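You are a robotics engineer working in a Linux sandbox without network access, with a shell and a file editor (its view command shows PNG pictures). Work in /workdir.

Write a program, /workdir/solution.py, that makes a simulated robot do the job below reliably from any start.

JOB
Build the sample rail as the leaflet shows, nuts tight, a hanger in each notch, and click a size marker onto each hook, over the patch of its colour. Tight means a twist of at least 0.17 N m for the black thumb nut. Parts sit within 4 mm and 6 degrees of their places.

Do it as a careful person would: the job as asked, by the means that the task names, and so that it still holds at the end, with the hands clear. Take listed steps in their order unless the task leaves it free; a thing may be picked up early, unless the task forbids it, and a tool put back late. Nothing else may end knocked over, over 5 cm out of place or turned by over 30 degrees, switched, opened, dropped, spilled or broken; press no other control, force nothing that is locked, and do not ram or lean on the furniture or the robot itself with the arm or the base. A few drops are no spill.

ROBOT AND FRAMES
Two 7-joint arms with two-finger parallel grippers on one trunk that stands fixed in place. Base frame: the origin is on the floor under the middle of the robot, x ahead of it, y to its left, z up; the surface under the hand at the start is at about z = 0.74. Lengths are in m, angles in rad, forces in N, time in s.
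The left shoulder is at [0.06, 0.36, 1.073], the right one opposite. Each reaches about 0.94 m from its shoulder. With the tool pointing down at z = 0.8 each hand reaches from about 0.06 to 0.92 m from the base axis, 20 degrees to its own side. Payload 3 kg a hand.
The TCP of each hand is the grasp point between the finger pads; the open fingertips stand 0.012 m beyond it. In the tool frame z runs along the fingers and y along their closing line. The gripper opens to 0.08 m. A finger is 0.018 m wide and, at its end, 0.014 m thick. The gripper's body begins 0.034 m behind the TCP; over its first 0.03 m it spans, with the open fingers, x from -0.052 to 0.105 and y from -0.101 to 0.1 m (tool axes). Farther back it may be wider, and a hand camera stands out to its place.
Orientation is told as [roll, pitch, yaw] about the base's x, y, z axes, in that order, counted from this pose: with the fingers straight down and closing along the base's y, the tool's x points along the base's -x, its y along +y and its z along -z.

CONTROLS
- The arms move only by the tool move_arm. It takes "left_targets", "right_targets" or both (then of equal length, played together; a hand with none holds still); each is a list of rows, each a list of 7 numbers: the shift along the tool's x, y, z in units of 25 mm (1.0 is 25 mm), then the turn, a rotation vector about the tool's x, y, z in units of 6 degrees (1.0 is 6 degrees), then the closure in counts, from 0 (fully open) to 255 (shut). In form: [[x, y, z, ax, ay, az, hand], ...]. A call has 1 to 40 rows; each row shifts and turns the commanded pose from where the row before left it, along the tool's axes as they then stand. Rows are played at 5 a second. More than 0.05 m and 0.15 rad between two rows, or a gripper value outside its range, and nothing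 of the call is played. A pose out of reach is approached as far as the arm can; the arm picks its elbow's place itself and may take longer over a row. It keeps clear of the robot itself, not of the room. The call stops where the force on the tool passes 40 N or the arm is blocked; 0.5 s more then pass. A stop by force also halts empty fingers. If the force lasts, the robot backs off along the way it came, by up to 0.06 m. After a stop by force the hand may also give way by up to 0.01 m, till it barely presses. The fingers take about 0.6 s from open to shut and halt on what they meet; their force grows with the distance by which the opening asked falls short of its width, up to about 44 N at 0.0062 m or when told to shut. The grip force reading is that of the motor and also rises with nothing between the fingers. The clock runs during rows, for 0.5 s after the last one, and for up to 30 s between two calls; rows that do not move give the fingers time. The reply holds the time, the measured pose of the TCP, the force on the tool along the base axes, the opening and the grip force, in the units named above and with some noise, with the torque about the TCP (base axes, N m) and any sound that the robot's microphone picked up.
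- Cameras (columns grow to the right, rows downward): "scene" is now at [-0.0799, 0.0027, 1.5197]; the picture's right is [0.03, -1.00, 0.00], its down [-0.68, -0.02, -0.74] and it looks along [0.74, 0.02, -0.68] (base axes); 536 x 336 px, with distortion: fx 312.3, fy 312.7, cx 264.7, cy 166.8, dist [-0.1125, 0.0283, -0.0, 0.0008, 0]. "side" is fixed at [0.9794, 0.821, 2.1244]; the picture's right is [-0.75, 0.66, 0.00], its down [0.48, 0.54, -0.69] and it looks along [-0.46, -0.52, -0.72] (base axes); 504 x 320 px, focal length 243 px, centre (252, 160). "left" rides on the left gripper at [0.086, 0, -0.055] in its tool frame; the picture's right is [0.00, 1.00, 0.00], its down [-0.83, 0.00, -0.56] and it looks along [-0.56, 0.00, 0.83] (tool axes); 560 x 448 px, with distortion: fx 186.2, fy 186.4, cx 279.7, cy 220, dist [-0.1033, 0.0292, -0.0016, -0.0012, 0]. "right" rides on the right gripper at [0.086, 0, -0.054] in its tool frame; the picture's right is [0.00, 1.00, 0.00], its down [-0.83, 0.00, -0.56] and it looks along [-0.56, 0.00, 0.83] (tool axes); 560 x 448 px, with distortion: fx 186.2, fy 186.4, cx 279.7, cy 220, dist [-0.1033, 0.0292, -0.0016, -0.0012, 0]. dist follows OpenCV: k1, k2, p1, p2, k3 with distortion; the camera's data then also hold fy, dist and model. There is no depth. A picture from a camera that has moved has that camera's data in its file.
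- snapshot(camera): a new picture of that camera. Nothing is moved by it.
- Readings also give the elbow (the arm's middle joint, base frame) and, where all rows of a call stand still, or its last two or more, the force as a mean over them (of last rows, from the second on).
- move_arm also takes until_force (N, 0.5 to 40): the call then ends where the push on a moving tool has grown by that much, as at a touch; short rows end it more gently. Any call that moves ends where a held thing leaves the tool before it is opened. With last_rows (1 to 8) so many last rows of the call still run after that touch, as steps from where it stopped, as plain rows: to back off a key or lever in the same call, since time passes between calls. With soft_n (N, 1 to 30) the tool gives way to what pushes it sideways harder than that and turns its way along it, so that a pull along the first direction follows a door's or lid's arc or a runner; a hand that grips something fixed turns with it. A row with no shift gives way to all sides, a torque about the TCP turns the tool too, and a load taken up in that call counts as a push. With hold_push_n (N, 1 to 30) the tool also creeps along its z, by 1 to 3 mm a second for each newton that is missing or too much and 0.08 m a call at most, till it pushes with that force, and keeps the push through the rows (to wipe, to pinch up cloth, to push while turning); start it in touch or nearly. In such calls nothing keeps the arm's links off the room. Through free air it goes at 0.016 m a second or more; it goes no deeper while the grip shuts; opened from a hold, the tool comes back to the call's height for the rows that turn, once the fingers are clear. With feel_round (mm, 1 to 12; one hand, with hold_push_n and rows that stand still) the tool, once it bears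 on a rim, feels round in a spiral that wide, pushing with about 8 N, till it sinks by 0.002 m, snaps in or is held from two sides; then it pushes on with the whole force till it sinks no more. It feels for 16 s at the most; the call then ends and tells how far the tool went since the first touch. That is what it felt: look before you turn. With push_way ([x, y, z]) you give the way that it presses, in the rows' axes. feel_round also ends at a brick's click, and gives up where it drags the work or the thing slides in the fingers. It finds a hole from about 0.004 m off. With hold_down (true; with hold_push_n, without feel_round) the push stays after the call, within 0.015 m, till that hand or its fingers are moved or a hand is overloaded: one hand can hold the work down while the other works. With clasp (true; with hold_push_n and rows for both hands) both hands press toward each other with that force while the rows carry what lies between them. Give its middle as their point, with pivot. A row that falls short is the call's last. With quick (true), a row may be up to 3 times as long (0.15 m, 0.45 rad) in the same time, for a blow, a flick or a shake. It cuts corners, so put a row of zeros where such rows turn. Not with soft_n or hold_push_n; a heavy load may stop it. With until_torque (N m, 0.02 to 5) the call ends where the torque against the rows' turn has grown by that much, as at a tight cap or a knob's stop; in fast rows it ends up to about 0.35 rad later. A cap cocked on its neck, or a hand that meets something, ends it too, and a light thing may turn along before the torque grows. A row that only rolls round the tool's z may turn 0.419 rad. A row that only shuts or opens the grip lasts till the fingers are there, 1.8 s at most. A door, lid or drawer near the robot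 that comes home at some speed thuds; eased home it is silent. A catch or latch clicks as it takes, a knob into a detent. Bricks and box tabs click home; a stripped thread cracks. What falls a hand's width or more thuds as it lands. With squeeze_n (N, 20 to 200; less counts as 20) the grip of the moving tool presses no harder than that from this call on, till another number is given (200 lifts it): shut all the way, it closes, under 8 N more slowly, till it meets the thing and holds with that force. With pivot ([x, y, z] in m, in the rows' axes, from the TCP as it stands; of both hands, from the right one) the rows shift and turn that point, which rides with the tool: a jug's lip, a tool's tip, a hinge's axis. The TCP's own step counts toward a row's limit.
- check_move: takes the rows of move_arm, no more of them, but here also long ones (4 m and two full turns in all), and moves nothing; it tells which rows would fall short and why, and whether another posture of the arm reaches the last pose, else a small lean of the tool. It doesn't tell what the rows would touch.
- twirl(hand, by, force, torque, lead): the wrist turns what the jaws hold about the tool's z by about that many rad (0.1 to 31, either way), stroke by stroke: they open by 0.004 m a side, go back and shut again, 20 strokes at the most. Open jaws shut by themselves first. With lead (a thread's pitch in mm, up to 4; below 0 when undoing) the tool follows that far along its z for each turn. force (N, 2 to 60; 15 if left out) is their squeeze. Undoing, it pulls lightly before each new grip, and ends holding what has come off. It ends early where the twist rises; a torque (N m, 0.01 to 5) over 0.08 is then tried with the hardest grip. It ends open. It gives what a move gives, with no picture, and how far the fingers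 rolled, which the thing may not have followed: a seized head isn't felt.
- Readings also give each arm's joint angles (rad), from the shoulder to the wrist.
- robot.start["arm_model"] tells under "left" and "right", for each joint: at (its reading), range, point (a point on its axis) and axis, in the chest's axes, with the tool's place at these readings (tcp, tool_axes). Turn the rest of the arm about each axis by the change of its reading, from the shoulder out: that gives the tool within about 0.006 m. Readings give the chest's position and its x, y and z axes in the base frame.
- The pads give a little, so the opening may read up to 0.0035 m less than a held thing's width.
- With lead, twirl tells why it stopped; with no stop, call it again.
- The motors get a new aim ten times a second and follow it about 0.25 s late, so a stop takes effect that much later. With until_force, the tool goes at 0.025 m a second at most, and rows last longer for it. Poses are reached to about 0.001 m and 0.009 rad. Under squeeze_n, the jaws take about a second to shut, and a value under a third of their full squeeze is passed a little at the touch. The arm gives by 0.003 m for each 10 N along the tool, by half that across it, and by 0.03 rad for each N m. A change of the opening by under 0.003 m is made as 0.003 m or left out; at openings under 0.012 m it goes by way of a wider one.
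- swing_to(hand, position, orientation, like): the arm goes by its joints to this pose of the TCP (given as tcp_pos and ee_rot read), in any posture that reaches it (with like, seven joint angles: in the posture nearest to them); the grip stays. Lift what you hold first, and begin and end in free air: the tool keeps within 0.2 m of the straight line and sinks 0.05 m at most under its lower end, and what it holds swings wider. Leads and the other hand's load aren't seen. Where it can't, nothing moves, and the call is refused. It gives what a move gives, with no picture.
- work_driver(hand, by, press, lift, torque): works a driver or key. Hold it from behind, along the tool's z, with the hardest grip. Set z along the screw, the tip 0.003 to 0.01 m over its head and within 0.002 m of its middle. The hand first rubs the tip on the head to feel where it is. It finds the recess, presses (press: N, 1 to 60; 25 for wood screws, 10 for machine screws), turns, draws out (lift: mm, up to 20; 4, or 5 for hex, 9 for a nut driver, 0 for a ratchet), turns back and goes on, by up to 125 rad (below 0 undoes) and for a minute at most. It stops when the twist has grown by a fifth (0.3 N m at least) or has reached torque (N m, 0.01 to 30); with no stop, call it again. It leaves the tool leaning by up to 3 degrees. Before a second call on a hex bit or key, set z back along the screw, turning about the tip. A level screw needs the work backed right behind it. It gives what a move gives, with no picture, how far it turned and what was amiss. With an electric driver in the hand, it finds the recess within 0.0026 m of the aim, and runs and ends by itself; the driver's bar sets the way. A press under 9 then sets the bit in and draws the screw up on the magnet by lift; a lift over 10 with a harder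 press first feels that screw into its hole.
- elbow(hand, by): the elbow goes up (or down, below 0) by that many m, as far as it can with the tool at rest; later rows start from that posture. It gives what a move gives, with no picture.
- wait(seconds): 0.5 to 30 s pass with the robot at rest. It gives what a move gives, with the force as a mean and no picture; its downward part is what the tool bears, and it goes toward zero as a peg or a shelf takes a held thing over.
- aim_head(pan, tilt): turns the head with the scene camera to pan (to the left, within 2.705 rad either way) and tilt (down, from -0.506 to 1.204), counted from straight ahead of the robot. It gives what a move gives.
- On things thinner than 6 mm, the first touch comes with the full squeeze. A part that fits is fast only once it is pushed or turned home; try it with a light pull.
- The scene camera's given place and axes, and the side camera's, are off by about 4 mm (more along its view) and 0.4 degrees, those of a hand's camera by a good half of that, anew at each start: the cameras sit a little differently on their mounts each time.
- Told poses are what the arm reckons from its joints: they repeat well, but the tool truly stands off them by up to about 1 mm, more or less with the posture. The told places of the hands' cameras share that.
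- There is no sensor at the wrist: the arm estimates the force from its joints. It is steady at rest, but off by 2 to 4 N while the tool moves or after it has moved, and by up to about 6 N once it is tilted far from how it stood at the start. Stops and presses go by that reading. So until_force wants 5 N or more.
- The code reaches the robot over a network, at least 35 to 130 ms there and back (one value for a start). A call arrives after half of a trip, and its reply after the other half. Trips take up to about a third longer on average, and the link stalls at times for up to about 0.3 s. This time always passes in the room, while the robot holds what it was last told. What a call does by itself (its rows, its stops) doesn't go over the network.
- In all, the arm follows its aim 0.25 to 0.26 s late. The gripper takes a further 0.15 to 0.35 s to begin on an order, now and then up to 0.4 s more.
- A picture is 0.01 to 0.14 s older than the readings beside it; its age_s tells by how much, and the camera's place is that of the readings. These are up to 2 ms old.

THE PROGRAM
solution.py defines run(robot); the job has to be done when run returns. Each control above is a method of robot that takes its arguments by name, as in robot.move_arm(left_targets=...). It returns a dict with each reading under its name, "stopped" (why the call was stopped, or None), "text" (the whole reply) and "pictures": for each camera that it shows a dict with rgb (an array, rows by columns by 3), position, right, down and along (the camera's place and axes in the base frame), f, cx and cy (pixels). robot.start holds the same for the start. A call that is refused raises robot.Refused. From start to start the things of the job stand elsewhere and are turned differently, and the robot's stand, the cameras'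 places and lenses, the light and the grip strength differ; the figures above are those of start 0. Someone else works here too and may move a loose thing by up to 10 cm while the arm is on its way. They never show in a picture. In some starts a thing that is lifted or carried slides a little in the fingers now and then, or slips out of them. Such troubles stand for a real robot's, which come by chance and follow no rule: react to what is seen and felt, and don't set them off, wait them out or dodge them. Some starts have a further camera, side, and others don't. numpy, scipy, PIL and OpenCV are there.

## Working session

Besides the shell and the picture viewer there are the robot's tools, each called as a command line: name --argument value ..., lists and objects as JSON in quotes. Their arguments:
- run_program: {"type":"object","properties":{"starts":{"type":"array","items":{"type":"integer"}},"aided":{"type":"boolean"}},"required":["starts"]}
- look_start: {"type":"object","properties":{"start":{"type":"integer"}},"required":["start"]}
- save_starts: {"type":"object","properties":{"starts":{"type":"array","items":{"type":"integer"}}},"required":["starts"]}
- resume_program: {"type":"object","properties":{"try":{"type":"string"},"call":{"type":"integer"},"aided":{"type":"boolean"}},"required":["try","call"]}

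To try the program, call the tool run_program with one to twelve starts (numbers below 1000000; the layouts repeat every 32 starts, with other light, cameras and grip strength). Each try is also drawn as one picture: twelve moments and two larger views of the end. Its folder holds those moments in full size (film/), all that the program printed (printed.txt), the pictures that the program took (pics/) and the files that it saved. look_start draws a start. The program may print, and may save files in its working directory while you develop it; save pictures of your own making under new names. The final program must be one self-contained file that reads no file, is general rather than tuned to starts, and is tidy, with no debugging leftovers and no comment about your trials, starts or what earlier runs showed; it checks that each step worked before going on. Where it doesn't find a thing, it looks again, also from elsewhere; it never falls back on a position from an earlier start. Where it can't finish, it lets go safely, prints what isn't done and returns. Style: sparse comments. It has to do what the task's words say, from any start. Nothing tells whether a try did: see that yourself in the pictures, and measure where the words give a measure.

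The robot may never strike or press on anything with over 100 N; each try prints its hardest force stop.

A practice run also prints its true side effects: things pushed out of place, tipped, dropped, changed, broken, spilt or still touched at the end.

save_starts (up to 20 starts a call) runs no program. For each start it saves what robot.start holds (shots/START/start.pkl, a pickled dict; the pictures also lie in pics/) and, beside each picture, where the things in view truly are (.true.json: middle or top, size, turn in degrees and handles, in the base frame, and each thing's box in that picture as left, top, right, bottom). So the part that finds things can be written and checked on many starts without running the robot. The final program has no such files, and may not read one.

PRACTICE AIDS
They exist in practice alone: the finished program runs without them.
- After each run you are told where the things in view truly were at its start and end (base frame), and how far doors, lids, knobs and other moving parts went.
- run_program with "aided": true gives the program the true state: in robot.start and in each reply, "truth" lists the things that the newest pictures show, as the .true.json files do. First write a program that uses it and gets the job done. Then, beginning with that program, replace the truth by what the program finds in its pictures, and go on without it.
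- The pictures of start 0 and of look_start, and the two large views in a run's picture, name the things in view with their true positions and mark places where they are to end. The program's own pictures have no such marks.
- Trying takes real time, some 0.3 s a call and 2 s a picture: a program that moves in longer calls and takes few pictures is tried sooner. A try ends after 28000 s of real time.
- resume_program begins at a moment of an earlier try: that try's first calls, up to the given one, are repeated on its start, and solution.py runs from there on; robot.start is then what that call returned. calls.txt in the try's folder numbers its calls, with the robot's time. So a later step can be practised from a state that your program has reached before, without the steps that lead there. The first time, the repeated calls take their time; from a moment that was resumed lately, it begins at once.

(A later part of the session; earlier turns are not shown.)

```bash
cd /workdir && wc -l src/*.py dev/*.py tests/*.py && ls runs
```

```text
   230 src/10_geometry.py
   141 src/20_views.py
   181 src/25_finding.py
   181 src/30_arms.py
   246 src/40_scene.py
   360 src/50_handling.py
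    96 src/60_foot.py
   395 src/70_job.py
     6 dev/build.py
   143 dev/dry.py
    38 dev/dv.py
     7 dev/ed.py
    31 dev/ev.py
   140 dev/helpers.py
    31 dev/lib0.py
    47 dev/lib1.py
    17 dev/mont.py
    14 dev/rv.py
    15 dev/sd.py
    26 dev/smoke.py
    17 dev/st.py
    21 dev/sv.py
     1 tests/all.py
    42 tests/t1.py
    26 tests/t2.py
    37 tests/t3.py
    15 tests/t4.py
    34 tests/t5.py
    29 tests/t6.py
    14 tests/t7.py
    17 tests/tw.py
  2598 total
014_start0
014_start10
014_start11
014_start20
014_start25
014_start26
014_start3
014_start4
014_start5
014_start7
015_start11
015_start7
016_start11
018_start101
018_start96
018_start98
019_start101
019_start130
019_start131
019_start132
019_start134
019_start135
019_start136
019_start137
019_start138
019_start140
019_start141
019_start96
020_start160
020_start162
020_start164
020_start165
020_start170
020_start173
020_start177
020_start180
020_start182
020_start185
020_start187
020_start190
```

```bash
cd /workdir && cat src/10_geometry.py src/20_views.py
```

```text
"""Builds the sample rail: foot, posts, notched rail, thumb nuts, hangers and size markers."""
import collections
import itertools

import cv2
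import numpy as np
from scipy import fft, ndimage
from scipy.optimize import linear_sum_assignment
from scipy.spatial import ConvexHull
from scipy.spatial.transform import Rotation

MM = 0.001
DEG = np.pi / 180
X, Y, Z = np.eye(3)
TOOL_DOWN = np.diag([-1.0, 1.0, -1.0])
TABLE = 0.74


class Trouble(Exception):
    """A step did not work."""


class Missing(Trouble):
    def __init__(self, thing):
        super().__init__(f'the {thing.name} is not where it should be')
        self.thing = thing


# ---------------------------------------------------------------- poses (4 x 4 matrices)

def rot(vector):
    return cv2.Rodrigues(np.asarray(vector, float))[0]


def rotvec(matrix):
    return Rotation.from_matrix(matrix[:3, :3]).as_rotvec()


def frame(place=(0, 0, 0), axes=np.eye(3)):
    pose = np.eye(4)
    pose[:3, :3], pose[:3, 3] = axes, place
    return pose


def shift(x=0.0, y=0.0, z=0.0):
    return frame((x, y, z))


def turn(axis, angle):
    return frame(axes=rot(np.asarray(axis) * angle))


def flat(x, y, z, yaw):
    return frame((x, y, z), rot(Z * yaw))


def inv(pose):
    return frame(-pose[:3, :3].T @ pose[:3, 3], pose[:3, :3].T)


def apply(pose, points):
    return np.asarray(points) @ pose[:3, :3].T + pose[:3, 3]


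def unit(vectors):
    vectors = np.asarray(vectors, float)
    return vectors / np.maximum(np.linalg.norm(vectors, axis=-1, keepdims=True), 1e-12)


def wrap(angle, period=2 * np.pi):
    return (angle + period / 2) % period - period / 2


def heading(vector):
    return np.arctan2(vector[1], vector[0])


def angle_between(a, b):
    return np.arccos(np.clip(unit(a) @ unit(b), -1, 1))


def aligning(a, b):
    """The least rotation that takes direction a to b."""
    return rot(unit(np.cross(a, b)) * angle_between(a, b))


def distance(a, b):
    return np.linalg.norm(a[:3, 3] - b[:3, 3])


def tool_pose(place, yaw=0.0, pitch=0.0):
    return frame(place, rot(Z * yaw) @ rot(Y * pitch) @ TOOL_DOWN)


# ---------------------------------------------------------------- shapes of the parts (given in mm)

def box(xs, ys, zs):
    return np.array(list(itertools.product(xs, ys, zs)), float)


def ring(radius, z, x=0.0, sides=12):
    a = np.linspace(0, 2 * np.pi, sides + 1)
    return np.c_[x + radius * np.cos(a), radius * np.sin(a), np.full(sides + 1, z)]


def drum(radius, bottom, top, x=0.0):
    return np.r_[ring(radius, bottom, x), ring(radius, top, x)]


def slab(outline, thickness):
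    return np.array([(x, y, z) for x, z in outline for y in (-thickness / 2, thickness / 2)], float)


def square(x, y, z, half_x, half_y):
    return [(x + i * half_x, y + j * half_y, z) for i, j in ((-1, -1), (1, -1), (1, 1), (-1, 1), (-1, -1))]


class Shape:
    """A union of convex solids and of lines drawn on them, with sample points along all edges."""

    def __init__(self, solids, lines=(), step=2.0):
        hulls = [ConvexHull(np.asarray(s, float) * MM) for s in solids]
        self.planes = [np.unique(h.equations.round(7), axis=0) for h in hulls]
        self.corners = np.concatenate([h.points[h.vertices] for h in hulls] or [np.zeros((1, 3))])
        self.middle, self.half = (self.corners.min(0) + self.corners.max(0)) / 2, np.ptp(self.corners, axis=0) / 2
        self.radius = np.linalg.norm(self.half)
        self.step = step * MM
        rows = []
        for k, hull in enumerate(hulls):
            for i, neighbours in enumerate(hull.neighbors):
                for j in neighbours[neighbours > i]:
                    normals = hull.equations[[i, j], :3]
                    if normals[0] @ normals[1] < 0.99:
                        ends = hull.points[np.intersect1d(hull.simplices[i], hull.simplices[j])]
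                        edge = self._samples(*ends, normals)
                        for other in self.planes[:k] + self.planes[k + 1:]:
                            edge = edge[(edge[:, :3] @ other[:, :3].T + other[:, 3]).max(1) > 0.05 * MM]
                        rows.append(edge)
        for line in lines:
            line = np.asarray(line, float) * MM
            rows += [self._samples(a, b, np.zeros((2, 3))) for a, b in zip(line, line[1:])]
        rows = np.concatenate(rows)
        self.points, self.tangents, self.normals = rows[:, :3], rows[:, 3:6], rows[:, 6:].reshape(-1, 2, 3)
        self.sharp = (self.normals[:, 0] * self.normals[:, 1]).sum(1) < 0.6

    def _samples(self, a, b, normals):
        n = max(1, round(np.linalg.norm(b - a) / self.step))
        points = a + np.outer((np.arange(n) + 0.5) / n, b - a)
        return np.c_[points, np.tile(np.r_[(b - a) / n, normals.ravel()], (n, 1))]

    def gap(self, points):
        """A lower bound of each point's distance from the shape, below 0 inside."""
        return np.min([(points @ p[:, :3].T + p[:, 3]).max(-1) for p in self.planes], axis=0)

    def least_gap(self, points, enough):
        near = (np.abs(points - self.middle) < self.half + enough).all(1)
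        return self.gap(points[near]).min(initial=enough) if near.any() else enough

    def hides(self, points, eye, margin):
        """Which of the points the shape, grown by margin, hides from the eye."""
        hidden = np.zeros(len(points), bool)
        if np.linalg.norm(np.cross(unit(points - eye), self.middle - eye), axis=1).min(initial=9) > self.radius + margin:
            return hidden
        for p in self.planes:
            near = points @ p[:, :3].T + p[:, 3] - margin
            rate = (eye - points) @ p[:, :3].T + 1e-12
            enter = np.where(rate < 0, -near / rate, 0).max(1)
            leave = np.where(rate > 0, -near / rate, 1).min(1)
            hidden |= enter < leave
        return hidden


SOCKET_X, SOCKET_TOP, PLATE_TOP = 148 * MM, 39 * MM, 10 * MM
POST_LENGTH, STUD_LENGTH, EYE_HEIGHT, NOTCH_FLOOR = 160 * MM, 26 * MM, 14 * MM, 14 * MM
NUT_HEIGHT, BOARD_TOP, RIB_TOP = 12 * MM, 8 * MM, 16 * MM
HANGER_DROP, HANGER_PITCH = 116 * MM, 36 * MM
NOTCHES = (np.arange(6) - 2.5) * 40 * MM
PATCHES = np.array([(x, -46 * MM, PLATE_TOP) for x in NOTCHES])

FOOT = Shape([box((-172, 172), (-60, 60), (0, 10))]
             + [box((x - 13.5, x + 13.5), (-13.5, 13.5), (10, 39)) for x in (-148, 148)],
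             [square(x / MM, -46, 10, 9.5, 8.5) for x in NOTCHES], step=3)
POST = Shape([box((-9, 9), (-9, 9), (0, 160)), drum(2.5, 160, 186)])
RAIL = Shape([box((-137, 137), (-4.2, 4.2), (0, 14))]
             + [box((x - 11, x + 11), (-9, 9), (0, 14)) for x in (-148, 148)]
             + [slab([(x - 15, 14), (x + 15, 14), (x + 10, 18), (x - 10, 18)], 8) for x in range(-120, 121, 40)],
             [ring(4.2, z, x) for x in (-148, 148) for z in (0, 14)])
NUT = Shape([drum(12.2, -6, 6)], [ring(3, z) for z in (-6, 6)])
MARKER = Shape([box((-14, 14), (-8, 8), (-10, 10))], step=1.5)
HANGER = Shape([slab(outline, 7) for outline in (
    [(-116, -116), (116, -116), (117, -109), (-117, -109)],
    [(-19, -61), (19, -61), (19, -49.5), (-19, -49.5)],
    [(-10, -49.5), (4, -49.5), (-8, -26), (-17, -26)],
    [(-17, -26), (-8, -26), (-5.5, 0), (-13.5, 0)],
    [(-13.5, 0), (13.5, 0), (12, 6), (-12, 6)],
    [(5.5, 0), (13.5, 0), (14, -12), (8, -14)],
    *([(s * 19, -61), (s * 19, -49.5), (s * 117, -85), (s * 112, -95)] for s in (-1, 1)),
    *([(s * 117, -85), (s * 120, -94), (s * 117, -109), (s * 112, -109), (s * 112, -95)] for s in (-1, 1)))]
    + [slab([(-8, 6), (8, 6), (6, 13), (-6, 13)], 3)])
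BOARD = Shape([box((-165, 165), (-105, 105), (0, 8))]
              + [box((x - 4, x + 4), (y, 95), (8, 16)) for x, y in ((-100, -42), (0, -42), (100, 61))], step=4)
RACK = Shape([box((-125, 125), (-111, 111), (0, 8))], step=6)
LEAFLET = Shape([box((0, 3), (-211, 211), (0, 300))], step=8)
CLUTTER = Shape([box((-20, 200), (215, 700), (0, 100))], step=10)
EDGE = Shape([], [[(0, -400, 0), (0, 400, 0)]], step=6)
PADS = Shape([], [[(9.9, s * 42.6, 7.8), (9.9, s * 48.5, 7.8), (9.9, s * 48.5, -5.7), (-8.1, s * 48.5, -5.7),
                   (-8.1, s * 40.6, -5.7)] for s in (-1, 1)], step=1)
FINGER = Shape([box((-10, 10), (0, 13.5), (-7, 11.5)),
                np.r_[box((-10, 10), (8, 14), (-7,)), box((-11, 11), (10, 27), (-25, -34))]])
PALM = Shape([box((-23, 23), (-102, 102), (-120, -34)), box((-52, -23), (-17, 17), (-85, -44)),
              drum(45, -260, -120)], step=5)
CAMERA = Shape([slab([(89, -48), (108, -70), (92, -86), (72, -62)], 28),
                slab([(80, -64), (80, -80), (23, -104), (23, -90)], 14)], step=4)
FOREARM = Shape([drum(52, -55, 130)[:, [0, 2, 1]], np.r_[box((-48, 48), (55, 125), (0,)), drum(60, 200, 390)]], step=15)


def gripper(pose, gap):
    """The gripper's pieces with their poses; the camera comes last."""
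    return [(FINGER, pose @ shift(y=gap / 2)), (FINGER, pose @ turn(Z, np.pi) @ shift(y=gap / 2)),
            (PALM, pose), (CAMERA, pose)]


def resting(shape, attitude, level):
    """The shape's pose with its middle over the origin and its underside `level` above the table."""
    pose = attitude @ frame(-shape.middle)
    return shift(z=TABLE + level - apply(pose, shape.corners)[:, 2].min()) @ pose


def turned_about(point, rotation, pose):
    return frame(point, rotation) @ frame(-point) @ pose


# ---------------------------------------------------------------- pictures

COLOURS = ('yellow', 'orange', 'red', 'purple', 'blue', 'green')
# log(red / green) and log(blue / green)
TINTS = dict(yellow=(0.18, -0.95), orange=(0.5, -0.62), red=(1.0, -0.1), purple=(0.32, 0.55), blue=(-0.47, 0.47),
             green=(-0.63, -0.5), wood=(0.19, -0.32), grey=(0.0, 0.0))
FATTENING = 0.4
FAT = [0]  #dev


class View:
    """A picture with its camera. `blocks` lists (shape, pose) of what rides in front of the lens."""

    def __init__(self, picture, mount=np.eye(4), blocks=()):
        u, _, v = np.linalg.svd(np.array([picture['right'], picture['down'], picture['along']], float).T)
        self.told = frame(picture['position'], u @ v)
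        self.pose = self.told @ mount
        self.focal = np.array([picture['f'], picture.get('fy', picture['f'])], float)
        self.centre = np.array([picture['cx'], picture['cy']]) - 0.5
        self.lens = np.array(picture.get('dist', np.zeros(5)), float)
        self.rgb = np.asarray(picture['rgb'], np.float32)
        self.size = np.array(self.rgb.shape[1::-1])
        self.blocks = list(blocks)
        smooth, level = (cv2.GaussianBlur(self.rgb, (0, 0), blur) for blur in (0.6, 4))
        self.slopes = [cv2.Scharr(smooth, cv2.CV_32F, *d) / (32 * (level + 20)) for d in ((1, 0), (0, 1))]
        self.grain = max(3 * np.median(np.linalg.norm(self.slopes[0], axis=2)), 0.02)
        tint = np.log((smooth[..., ::2] + 8) / (smooth[..., 1:2] + 8))
        tint -= np.median(tint[np.linalg.norm(tint, axis=2) < 0.2], axis=0)
        self.tints = np.linalg.norm(tint[:, :, None] - np.float32(list(TINTS.values())), axis=3).argmin(2)

    @property
    def eye(self):
        return self.pose[:3, 3]

    def pixels(self, points, pose=None):
        q = apply(inv(self.pose if pose is None else pose), points)
        x, y = np.moveaxis(np.clip(q[..., :2] / np.maximum(q[..., 2:], 1e-4), -3, 3), -1, 0)
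        k1, k2, p1, p2, k3 = self.lens
        r = x * x + y * y
        radial = 1 + r * (k1 + r * (k2 + r * k3))
        return np.stack([x * radial + 2 * p1 * x * y + p2 * (r + 2 * x * x),
                         y * radial + p1 * (r + 2 * y * y) + 2 * p2 * x * y], -1) * self.focal + self.centre

    def sees(self, points, others=()):
        uv = self.pixels(points)
        seen = (uv > 3).all(1) & (uv < self.size - 4).all(1) & (apply(inv(self.pose), points)[:, 2] > 0.01)
        for shape, pose in [*self.blocks, *others]:
            back = inv(pose)
            seen[seen] = ~shape.hides(apply(back, points[seen]), apply(back, self.eye), 0.7 * MM)
        return seen

    def read(self, image, uv):
        uv = uv.astype(np.float32)
        return cv2.remap(image, uv[..., 0], uv[..., 1], cv2.INTER_LINEAR, borderMode=cv2.BORDER_REPLICATE)

    def colours(self, points):
        return self.read(self.rgb, self.pixels(points))

    def mask(self, tint):
        return np.float32(self.tints == list(TINTS).index(tint))

    def edges(self, uv, normals, reach):
        """Offsets and strengths (0 to 1) of the clearest edges along each normal."""
        offsets = np.arange(-reach - 1, reach + 1.1, 0.5)
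        line = uv[:, None] + offsets[None, :, None] * normals[:, None]
        gx, gy = (self.read(s, line) for s in self.slopes)
        nx, ny = normals[:, 0, None, None], normals[:, 1, None, None]
        rise = np.linalg.norm(gx * nx + gy * ny, axis=2)
        clear = np.maximum(rise - np.linalg.norm(gy * nx - gx * ny, axis=2), 0)[:, 2:-2]
        before, here, after = rise[:, :-4], rise[:, 2:-2], rise[:, 4:]
        peak = (here >= rise[:, 1:-3]) & (here > rise[:, 3:-1]) & (here > (before + after) / 2)
        exact = offsets[2:-2] + np.clip((after - before) / (2 * (2 * here - before - after) + 1e-9), -0.6, 0.6)
        strength = peak * clear ** 2 / (clear ** 2 + 2 * self.grain ** 2)
        best = np.argsort(-strength, axis=1)[:, :8]
        return np.take_along_axis(exact, best, 1), np.take_along_axis(strength, best, 1)


def outline(shape, pose, view, others=()):
    """The shape's edge points in a view, their normals in the picture, their weights, which way is out
    (0 for an inner edge), and which are not hidden."""
    eye = apply(inv(pose), view.eye)
    facing = (shape.normals * unit(eye - shape.points)[:, None]).sum(2) >= 0
    rim = facing[:, 0] != facing[:, 1]
    keep = rim | (facing.all(1) & shape.sharp)
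    keep[keep] = ~shape.hides(shape.points[keep], eye, -0.05 * MM)
    keep[keep] = view.sees(apply(pose, shape.points[keep]))
    points = shape.points[keep]
    step, out = (view.pixels(apply(pose, points + way / 2)) - view.pixels(apply(pose, points - way / 2))
                 for way in (shape.tangents[keep], shape.normals[keep].sum(1) * MM))
    normals, weights = unit(step) @ [[0, 1], [-1, 0]], np.minimum(np.linalg.norm(step, axis=1) / 3, 1.5)
    return points, normals, weights, rim[keep] * np.sign((out * normals).sum(1)), view.sees(apply(pose, points), others)


def fit(shape, start, views, shifts, turns, axes=None, others=(), tries=120):
    """The pose near `start` whose edges match the views best, and the share of its edges that match.

    shifts (mm) and turns (degrees) tell how far off `start` may be, along and about `axes`
    (by default the base axes, at the shape's middle). A seventh unknown is how much a picture fattens the shape.
    """
    axes = frame(apply(start, shape.middle)) if axes is None else axes
    spread = np.r_[np.broadcast_to(shifts, 3) * MM, np.broadcast_to(turns, 3) * DEG, 0]
    random = np.random.default_rng(0)
    state, score = np.zeros(7), 0.0

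    def posed(d):
        return axes @ frame(d[:3] * spread[:3], rot(d[3:6] * spread[3:6])) @ inv(axes) @ start

    for scatter, count in ((1.0, tries), (0.25, tries // 4), (0.0, 1), (0.0, 1)):
        poses = [posed(state + 0.01 * d) for d in np.r_[np.zeros((1, 7)), np.eye(6, 7)]]
        found, total = [], 5
        for view in views:
            *parts, free = outline(shape, poses[0], view, others)
            total += parts[2] @ np.where(free, 1, 0.3)
            stride = 1 + free.sum() // 400 if scatter else 1
            points, normals, weights, out = (part[free][::stride] for part in parts)
            if len(points):
                uv = np.array([view.pixels(apply(p, points)) for p in poses])
                rates = ((uv[1:] - uv[0]) * normals).sum(2).T / 0.01
                reach = int(np.clip(2.5 * scatter * np.percentile(np.linalg.norm(rates, axis=1), 90), 4, 50))
                found.append((np.c_[rates, FATTENING * out], weights * stride, *view.edges(uv[0], normals, reach)))
        if not found:
            return start, 0.0
        rates, weights, offsets, strengths = (np.concatenate(a).astype(np.float32) for a in zip(*found))
        steps = random.uniform(-1.7, 1.7, (count, 7)) * scatter * (spread > 0)
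        steps[0] = 0
        widest = np.clip(0.3 * scatter * np.median(np.linalg.norm(rates, axis=1)), 1.0, 5.0)
        outer = (rates[:, :, None] * rates[:, None, :]).reshape(-1, 49)
        for blur in np.geomspace(widest, 0.7, 9):
            miss = offsets - (steps.astype(np.float32) @ rates.T)[:, :, None]
            match = strengths * np.exp(miss * miss * np.float32(-0.5 / blur ** 2))
            share = match * (weights / (match.sum(2) + 0.15))[:, :, None] * np.float32(0.25 / blur ** 2)
            normal = (share.sum(2) @ outer).reshape(-1, 7, 7) + np.eye(7)
            steps = np.linalg.solve(normal, ((share * offsets).sum(2) @ rates - state)[:, :, None])[:, :, 0]
        miss = offsets - (steps @ rates.T)[:, :, None]
        scores = (strengths * np.exp(-0.5 * miss ** 2)).max(2) @ weights / total
        best = np.argmax(scores - 0.005 * ((state + steps) ** 2).sum(1))
        state, score = np.r_[(state + steps[best])[:6], 0], scores[best]
        FAT[0] = steps[best][6] * FATTENING  #dev
    return posed(state), score
```

```bash
cd /workdir && cat src/25_finding.py
```

```text
# ---------------------------------------------------------------- finding things

def camera_mount(pictures, lens):
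    """How a hand's camera sits off its told place, from the open finger pads in its pictures."""
    still = dict(pictures[0], position=lens[:3, 3], right=lens[:3, 0], down=lens[:3, 1], along=lens[:3, 2],
                 rgb=np.median([p['rgb'] for p in pictures], axis=0))
    view = View(still)
    pad = view.colours(np.array([[(4 * MM, y, -3 * MM) for y in (-45 * MM, 45 * MM)]])).mean()
    rough, _ = fit(PADS, np.eye(4), [View(dict(still, rgb=np.minimum(still['rgb'], 1.5 * pad + 10)))], 3, 0)
    exact, _ = fit(PADS, rough, [view], 0.5, 0)
    return frame(-lens[:3, :3].T @ exact[:3, 3])


class Grid:
    """Square cells over a piece of the table."""

    def __init__(self, low, high, cell):
        self.low, self.cell = np.array(low, float), cell
        self.xy = np.stack(np.meshgrid(*(np.arange(a, b, cell) for a, b in zip(low, high)), indexing='ij'), -1)
        self.shape = self.xy.shape[:2]

    def at(self, z):
        return np.dstack([self.xy, np.full(self.shape, z)])

    def seen(self, view, z, others=()):
        points = self.at(z)[::4, ::4]
        seen = view.sees(points.reshape(-1, 3), others).reshape(points.shape[:2])
        return cv2.resize(seen.astype(np.float32), self.shape[::-1]) > 0.99

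    def peaks(self, scores, apart, count):
        """The cells of the highest local maxima."""
        cells = np.argwhere((scores == ndimage.maximum_filter(scores, 2 * int(apart / self.cell) + 1)) & (scores > 0))
        return [tuple(c) for c in cells[np.argsort(-scores[tuple(cells.T)])[:count]]]

    def merge(self, views, z, measure, others=()):
        """The mean of a measure over the views that show each cell."""
        points, seen = self.at(z), [self.seen(view, z, others) for view in views]
        return sum(s * measure(view, view.pixels(points)) for s, view in zip(seen, views)) / (sum(seen) + 0.3)

    def match(self, field, places, weights, yaws, count, spins=0):
        """Where weighted places (complex numbers) cover the most of a field, as poses at height 0."""
        spectrum, scores = fft.fft2(field), []
        for spin in np.exp(1j * np.asarray(yaws)):
            cells, stamp = np.round(places * spin / self.cell), np.zeros(self.shape, complex)
            np.add.at(stamp, (cells.real.astype(int) % self.shape[0], cells.imag.astype(int) % self.shape[1]),
                      weights * spin ** spins)
            scores.append(np.float32(fft.ifft2(spectrum * fft.fft2(stamp).conj()).real))
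        best = np.argmax(scores, axis=0)
        return [flat(*self.xy[c], 0, yaws[best[c]]) for c in self.peaks(np.max(scores, axis=0), 12 * MM, count)]


def edge_field(view, uv):
    """Clearness and doubled direction of the edges in a resampled picture, as complex numbers."""
    image = np.log(cv2.GaussianBlur(view.read(view.rgb, uv), (0, 0), 0.8) + 20)
    field = ((np.gradient(image, axis=0) + 1j * np.gradient(image, axis=1)) ** 2).sum(2)
    return field / (np.abs(field) + 0.08 ** 2)


def dark_field(view, uv):
    return np.log(110 / (view.read(view.rgb, uv).max(2) + 10))


def tint_field(tint):
    return lambda view, uv: view.read(view.mask(tint), uv)


def search_edges(shape, rest, views, grid, yaws, count, others=(), level=None, within=1):
    """Likely poses of a shape that lies as in `rest` but for its place and yaw, by the edges of its upper side."""
    points, along = apply(rest, shape.points), unit(shape.tangents @ rest[:3, :3].T)
    keep = (np.abs(along[:, 2]) < 0.7) & (((shape.normals @ rest[2, :3]).max(1) > 0.4) | ~shape.normals.any((1, 2)))
    level = np.median(points[keep, 2]) if level is None else level
    keep &= np.abs(points[:, 2] - level) < 4.5 * MM
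    places, directions = points[keep, :2] @ [1, 1j], along[keep, :2] @ [1, 1j]
    field = grid.merge(views, level, edge_field, others) * within
    return [pose @ rest for pose in grid.match(field, places, -directions ** 2, np.asarray(yaws) * DEG, count, 2)]


def search_patch(field, grid, half, rim, yaws, count):
    """Likely poses of a rectangle within which a field is high, and low on a rim around it."""
    places = Grid(-np.add(half, rim), np.add(half, rim), grid.cell).xy.reshape(-1, 2) + grid.cell / 2
    inside = (np.abs(places) < half).all(1)
    return grid.match(field, places @ [1, 1j], inside / inside.sum() - ~inside / (~inside).sum(), np.asarray(yaws) * DEG, count)


def best_fit(shape, starts, views, shifts, turns, others=()):
    return max((fit(shape, start, views, shifts, turns, others=others, tries=40) for start in starts),
               key=lambda found: found[1], default=(None, 0.0))


def marker_guesses(colour, place, views):
    """Poses near `place` in which a marker's outline matches the blots of its colour."""
    angles = np.arange(24) * 15 * DEG
    ways, blots = np.array([np.cos(angles), np.sin(angles)]), []
    for view in views:
        centre, size = view.pixels(place), view.focal[0] / np.linalg.norm(place - view.eye) * MM
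        labels, _ = ndimage.label(cv2.morphologyEx(view.mask(colour), cv2.MORPH_OPEN, np.ones((3, 3))))
        cells = np.argwhere(labels)[:, ::-1]
        ids, away = labels[labels > 0], np.linalg.norm(cells - centre, axis=1) / size
        cells = cells[np.isin(ids, ids[away < 12]) & (away < 40)]
        if len(cells) > (8 * size) ** 2 and view.sees(place + MARKER.corners).all():
            blots.append((view, size, (cells @ ways).max(0) + 1.5))
    if not blots:
        return []
    axes = Rotation.from_matrix([rot(Z * yaw) @ rot(a * 90 * DEG) for a in (Z, X, Y) for yaw in angles[:12]])
    places, core = np.tile(place, (len(axes), 1)), MARKER.corners - 1.5 * MM * np.sign(MARKER.corners)
    for k in range(16):
        arms = core @ axes.as_matrix().transpose(0, 2, 1)
        nudged = places[:, None] + arms + np.array([0 * arms, *(0 * arms + MM * a for a in np.eye(3)),
                                                    *(np.cross(0.05 * a, arms) for a in np.eye(3))])
        reach = np.concatenate([((view.pixels(nudged) @ ways).max(2) - edge) / size + 1 for view, size, edge in blots], 2)
        miss, rates = reach[0], (reach[1:] - reach[0]).transpose(1, 0, 2)
        weights = 1 / (1 + (miss / np.where(miss > 0, 1, 2) / max(1, 4 - k / 2)) ** 2)
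        stiffness = np.diag([0.1, 0.1, 0.5, *[30 if k < 6 else 1] * 2, 0.1])
        step = -np.linalg.solve((rates * weights[:, None]) @ rates.transpose(0, 2, 1) + stiffness,
                                rates @ (weights * miss)[:, :, None])[:, :, 0]
        places, axes = places + MM * step[:, :3], Rotation.from_rotvec(0.05 * step[:, 3:]) * axes
    costs = np.minimum(np.abs(miss), 3).mean(1)
    guesses = []
    for k in np.argsort(costs):
        if all(np.abs(np.diag(axes[k].as_matrix().T @ g[:3, :3])).min() < 0.97 for g in guesses):
            guesses.append(frame(places[k], axes[k].as_matrix()))
    return guesses[:5]


def face_shades(pose, views, axis, sign):
    """For each view of a marker's face: its weight, and the brightness of the middle's extremes against the rim."""
    half = MARKER.corners.max(0)
    long, short = (k for k in range(3) if k != axis)
    points = np.zeros((11, 11, 3))
    points[..., axis] = sign * half[axis]
    points[..., long], points[..., short] = np.meshgrid(np.linspace(-0.6, 0.6, 11) * half[long],
                                                        np.linspace(-0.8, 0.8, 11) * half[short])
    points = apply(pose, points)
    for view in views:
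        sight = view.eye - points[5, 5]
        facing = sign * pose[:3, axis] @ unit(sight)
        if facing > 0.25 and view.sees(points[5]).all():
            shade = view.colours(points)
            rim = max(np.median(shade[row], axis=0).sum() for row in (0, -1))
            yield (facing * 0.12 / np.linalg.norm(sight)) ** 2, np.median(shade[3:8].sum(2), axis=1).min() / rim, \
                np.percentile(shade[2:9].min(2), 90) * 3 / rim


def fit_marker(colour, place, views, others=()):
    """A marker's pose with its slot along -z, how well it matches, and how clearly the slot's side shows."""
    found = []
    for guess in marker_guesses(colour, place, views):
        pose, score = fit(MARKER, guess, views, 1, 4, others=others, tries=40)
        digits = [(weight, (white > 0.9) == (axis == 1)) for axis in range(3) for sign in (-1, 1)
                  for weight, _, white in face_shades(pose, views, axis, sign)]
        agree = sum(w * ok for w, ok in digits) / (sum(w for w, _ in digits) + 1e-6)
        slot = sum(-sign * weight * np.clip((0.78 - dark) / 0.15, -1, 1) for sign in (-1, 1)
                   for weight, dark, _ in face_shades(pose, views, 2, sign))
        found.append((score + 0.2 * (agree - 1), pose if slot > 0 else pose @ turn(X, np.pi), abs(slot)))
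    score, pose, slot = max(found, key=lambda f: f[0], default=(0.0, None, 0.0))
    return pose, score, slot


def nearest(views, place, others):
    return sorted((v for v in views if v.sees(place[None], others)[0]), key=lambda v: np.linalg.norm(v.eye - place))[:3]


def fit_nut(place, views, others=()):
    """A nut near `place`, level, leaning or on edge; what isn't black gets no score."""
    starts = [frame(place, rot(a * 18 * DEG)) for a in (0 * X, X, -X, Y, -Y)]
    standing = [flat(*place, yaw * DEG) @ turn(X, 90 * DEG) for yaw in range(0, 180, 30)]
    pose, score = best_fit(NUT, starts, views, 4.5, (6, 6, 0), others)
    on_edge, rival = best_fit(NUT, standing, views, 4.5, (0, 0, 10), others)
    if rival > score + 0.05:
        pose, score = on_edge, rival
    body = apply(pose, ring(8, 0) * MM)[None]
    shades = [np.median(v.colours(body).max(2)) / np.median(v.rgb) for v in nearest(views, pose[:3, 3], others)]
    return pose, score * (np.median(shades or 1) < 0.65)


def fit_hanger(pose, views, others=()):
    """A hanger that stands on its bar near `pose`, upright or leaning."""
    bar = pose @ shift(z=-HANGER_DROP)
    return fit(HANGER, pose, views, (3, 1.5, 0.5), (5, 0, 1), bar, others)
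```

```bash
cd /workdir && cat src/30_arms.py
```

```text
# ---------------------------------------------------------------- arms

STRETCHED, WRIST_ROLL, BENT_BACK = 0.5, 2.3, -0.35


class Chain:
    """An arm's joints, for telling which tool poses it reaches and where its links then lie."""

    def __init__(self, model, chest):
        self.zero = np.array(model['at'])
        self.low, self.high = np.array(model['range']).T
        self.low[3:6], self.high[4] = (STRETCHED, -WRIST_ROLL, BENT_BACK), WRIST_ROLL
        self.points = apply(chest, model['point'])
        self.axes = unit(model['axis']) @ chest[:3, :3].T
        self.tool = chest @ frame(model['tcp'], np.array(model['tool_axes']).T)
        self.shoulder = self.points[0]

    def forward(self, angles):
        """Tool poses, joint points and joint axes for rows of joint angles."""
        poses = np.tile(np.eye(4), (len(angles), 1, 1))
        points, axes = np.zeros((2, len(angles), 7, 3))
        for k, (point, axis) in enumerate(zip(self.points, self.axes)):
            points[:, k], axes[:, k] = poses[:, :3, :3] @ point + poses[:, :3, 3], poses[:, :3, :3] @ axis
            joint = np.tile(np.eye(4), (len(angles), 1, 1))
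            joint[:, :3, :3] = Rotation.from_rotvec(np.outer(angles[:, k] - self.zero[k], axis)).as_matrix()
            joint[:, :3, 3] = point - joint[:, :3, :3] @ point
            poses = poses @ joint
        return poses @ self.tool, points, axes

    def solve(self, goals):
        """For each goal: the least room (rad) left to a joint, the angles, the forearm's pose."""
        goals = np.reshape(goals, (-1, 4, 4))
        angles = np.tile(np.r_[0, 0.5, 0, 1.5, 0, 1.1, 0], (len(goals), 1))
        angles[:, 0] = np.arctan2(*(goals[:, 1::-1, 3] - self.shoulder[1::-1]).T) * self.axes[0, 2]
        for k in range(24):
            poses, points, axes = self.forward(angles)
            twist = Rotation.from_matrix(goals[:, :3, :3] @ poses[:, :3, :3].transpose(0, 2, 1)).as_rotvec()
            if k == 0:
                angles[:, 6] += (twist * axes[:, 6]).sum(1)
                continue
            miss = np.c_[goals[:, :3, 3] - poses[:, :3, 3], 0.3 * twist]
            rates = np.concatenate([np.cross(axes, poses[:, None, :3, 3] - points), 0.3 * axes], 2)
            drift = -0.3 * (k < 16) * angles * [0, 0, 1, 0, 0.2, 0, 0]
            rest = miss - (drift[:, None] @ rates)[:, 0]
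            pull = np.linalg.solve(rates.transpose(0, 2, 1) @ rates + 2e-4 * np.eye(6), rest[:, :, None])
            change = drift + (rates @ pull)[:, :, 0]
            angles += change / np.maximum(np.abs(change).max(1, keepdims=True) / 0.4, 1)
            angles[:, 3] = np.maximum(angles[:, 3], STRETCHED)
        middle = (self.low + self.high) / 2
        angles = middle + wrap(angles - middle)
        room = np.minimum(angles - self.low, self.high - angles).min(1) - 50 * np.linalg.norm(miss, axis=1)
        return room, angles, self.forearms(angles)

    def forearms(self, angles):
        """Poses at the wrist, with y toward the side that it bulges to and z toward the elbow."""
        _, points, axes = self.forward(angles)
        inward = axes[:, 5] * -np.sign(self.shoulder[1] * self.axes[5, 1])
        back = axes[:, 4] * np.sign(self.axes[4] @ (self.points[3] - self.points[4]))
        return [frame(p, np.c_[np.cross(y, z), y, z]) for p, y, z in zip(points[:, 5], inward, back)]


class Arm:
    """One arm with its gripper and camera.

    `aim` is the pose that it was last told, `hold` the pose of the held thing in the tool's frame.
    """

    def __init__(self, body, side):
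        self.body, self.side = body, side
        start = body.robot.start
        self.chain = Chain(start['arm_model'][side], frame(start['chest position'], np.array(start['chest axes']).T))
        self.aim, self.closure, self.grip, self.hold = self.pose, 0, None, None
        picture = start['pictures'][side]
        self.lens = inv(self.pose) @ View(picture).told
        self.mount = camera_mount([picture], self.lens)

    def reading(self, name):
        return np.array(self.body.readings[f'{self.side}_{name}'], float)

    @property
    def pose(self):
        return frame(self.reading('tcp_pos'), Rotation.from_euler('xyz', self.reading('ee_rot')).as_matrix() @ TOOL_DOWN)

    @property
    def gap(self):
        return float(self.reading('finger_gap'))

    @property
    def held(self):
        return self.grip and self.grip.thing

    @property
    def other(self):
        return next(arm for arm in self.body.arms if arm is not self)

    @property
    def outward(self):
        return np.sign(self.chain.shoulder[1])

    def pieces(self, pose):
        return gripper(pose, self.gap) + ([(self.held.shape, pose @ self.hold)] if self.held else [])

    def range_to(self, point):
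        return np.linalg.norm((point - self.chain.shoulder)[:2])

    def look(self):
        view = View(self.body.snapshot(self.side), self.mount)
        view.tool = view.told @ inv(self.lens)
        view.blocks = gripper(view.tool, self.gap)[:-1]
        return view

    def lean_and_spin(self, pose):
        """A pose's tilt from upright and its turn about the tool, counted within the wrist's travel."""
        lean = aligning(-Z, pose[:3, 2])
        middle = heading(pose[:3, 3] - self.chain.shoulder) - self.outward * 45 * DEG
        return rotvec(lean), middle + wrap(heading(lean.T @ -pose[:3, 0]) - middle)

    def way(self, start, goal, step, swing):
        (lean, spin), (end_lean, end_spin) = self.lean_and_spin(start), self.lean_and_spin(goal)
        angle = np.linalg.norm(end_lean - lean) + abs(end_spin - spin)
        count = max(1, int(np.ceil(max(distance(start, goal) / step, angle / swing))))
        return [frame(start[:3, 3] + t * (goal[:3, 3] - start[:3, 3]),
                      rot(lean + t * (end_lean - lean)) @ rot(Z * (spin + t * (end_spin - spin))) @ TOOL_DOWN)
                for t in np.arange(1, count + 1) / count]

    def play(self, poses, **options):
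        """Sends the tool through these poses, one a row. Returns why it was stopped, if it was."""
        steps = [inv(a) @ b for a, b in zip([self.aim, *poses], poses)]
        rows = [[*map(float, s[:3, 3] / 0.025), *map(float, rotvec(s) / (6 * DEG)), self.closure] for s in steps]
        self.aim = poses[-1]
        for k in range(0, len(rows), 40):
            reply = self.body.call('move_arm', **{f'{self.side}_targets': rows[k:k + 40]}, **options)
            if reply['stopped'] or 'out of reach' in reply['text']:
                self.aim = self.pose
                return reply['stopped'] or 'out of reach'
        return None

    def move(self, *goals, step=48 * MM, swing=0.145, rest=0, **options):
        poses = []
        for start, goal in zip([self.aim, *goals], goals):
            poses += poses[-1:] + self.way(start, goal, step, swing)
        return self.play(poses + poses[-1:] * rest, **options)

    def settle(self, goal, within=0.4 * MM):
        """Takes out what is left between the tool and a goal in free air."""
        for _ in range(3):
            self.aim = self.pose
            if distance(self.aim, goal) < within and np.linalg.norm(rotvec(inv(self.aim) @ goal)) < 0.008:
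                return
            self.move(goal, step=10 * MM)
        self.aim = self.pose

    def open(self, gap=0.08, **options):
        self.closure = round(255 * float(np.clip(1 - gap / 0.08, 0, 1)))
        return self.play([self.aim] * 2, **options)


class Body:
    """The robot with its latest readings."""

    def __init__(self, robot):
        self.robot, self.readings = robot, dict(robot.start)
        self.arms = [Arm(self, 'left'), Arm(self, 'right')]
        self.heard = ''

    def call(self, name, **arguments):
        try:
            reply = getattr(self.robot, name)(**arguments)
        except self.robot.Refused as refusal:
            raise Trouble(f'{name} was refused: {refusal}') from refusal
        self.readings.update(reply)
        self.heard += ''.join(line for line in reply['text'].splitlines() if line.startswith('heard'))
        return reply

    def snapshot(self, camera):
        return self.call('snapshot', camera=camera)['pictures'][camera]

    def nearer_arm(self, point):
        return min(self.arms, key=lambda arm: arm.range_to(point))
```

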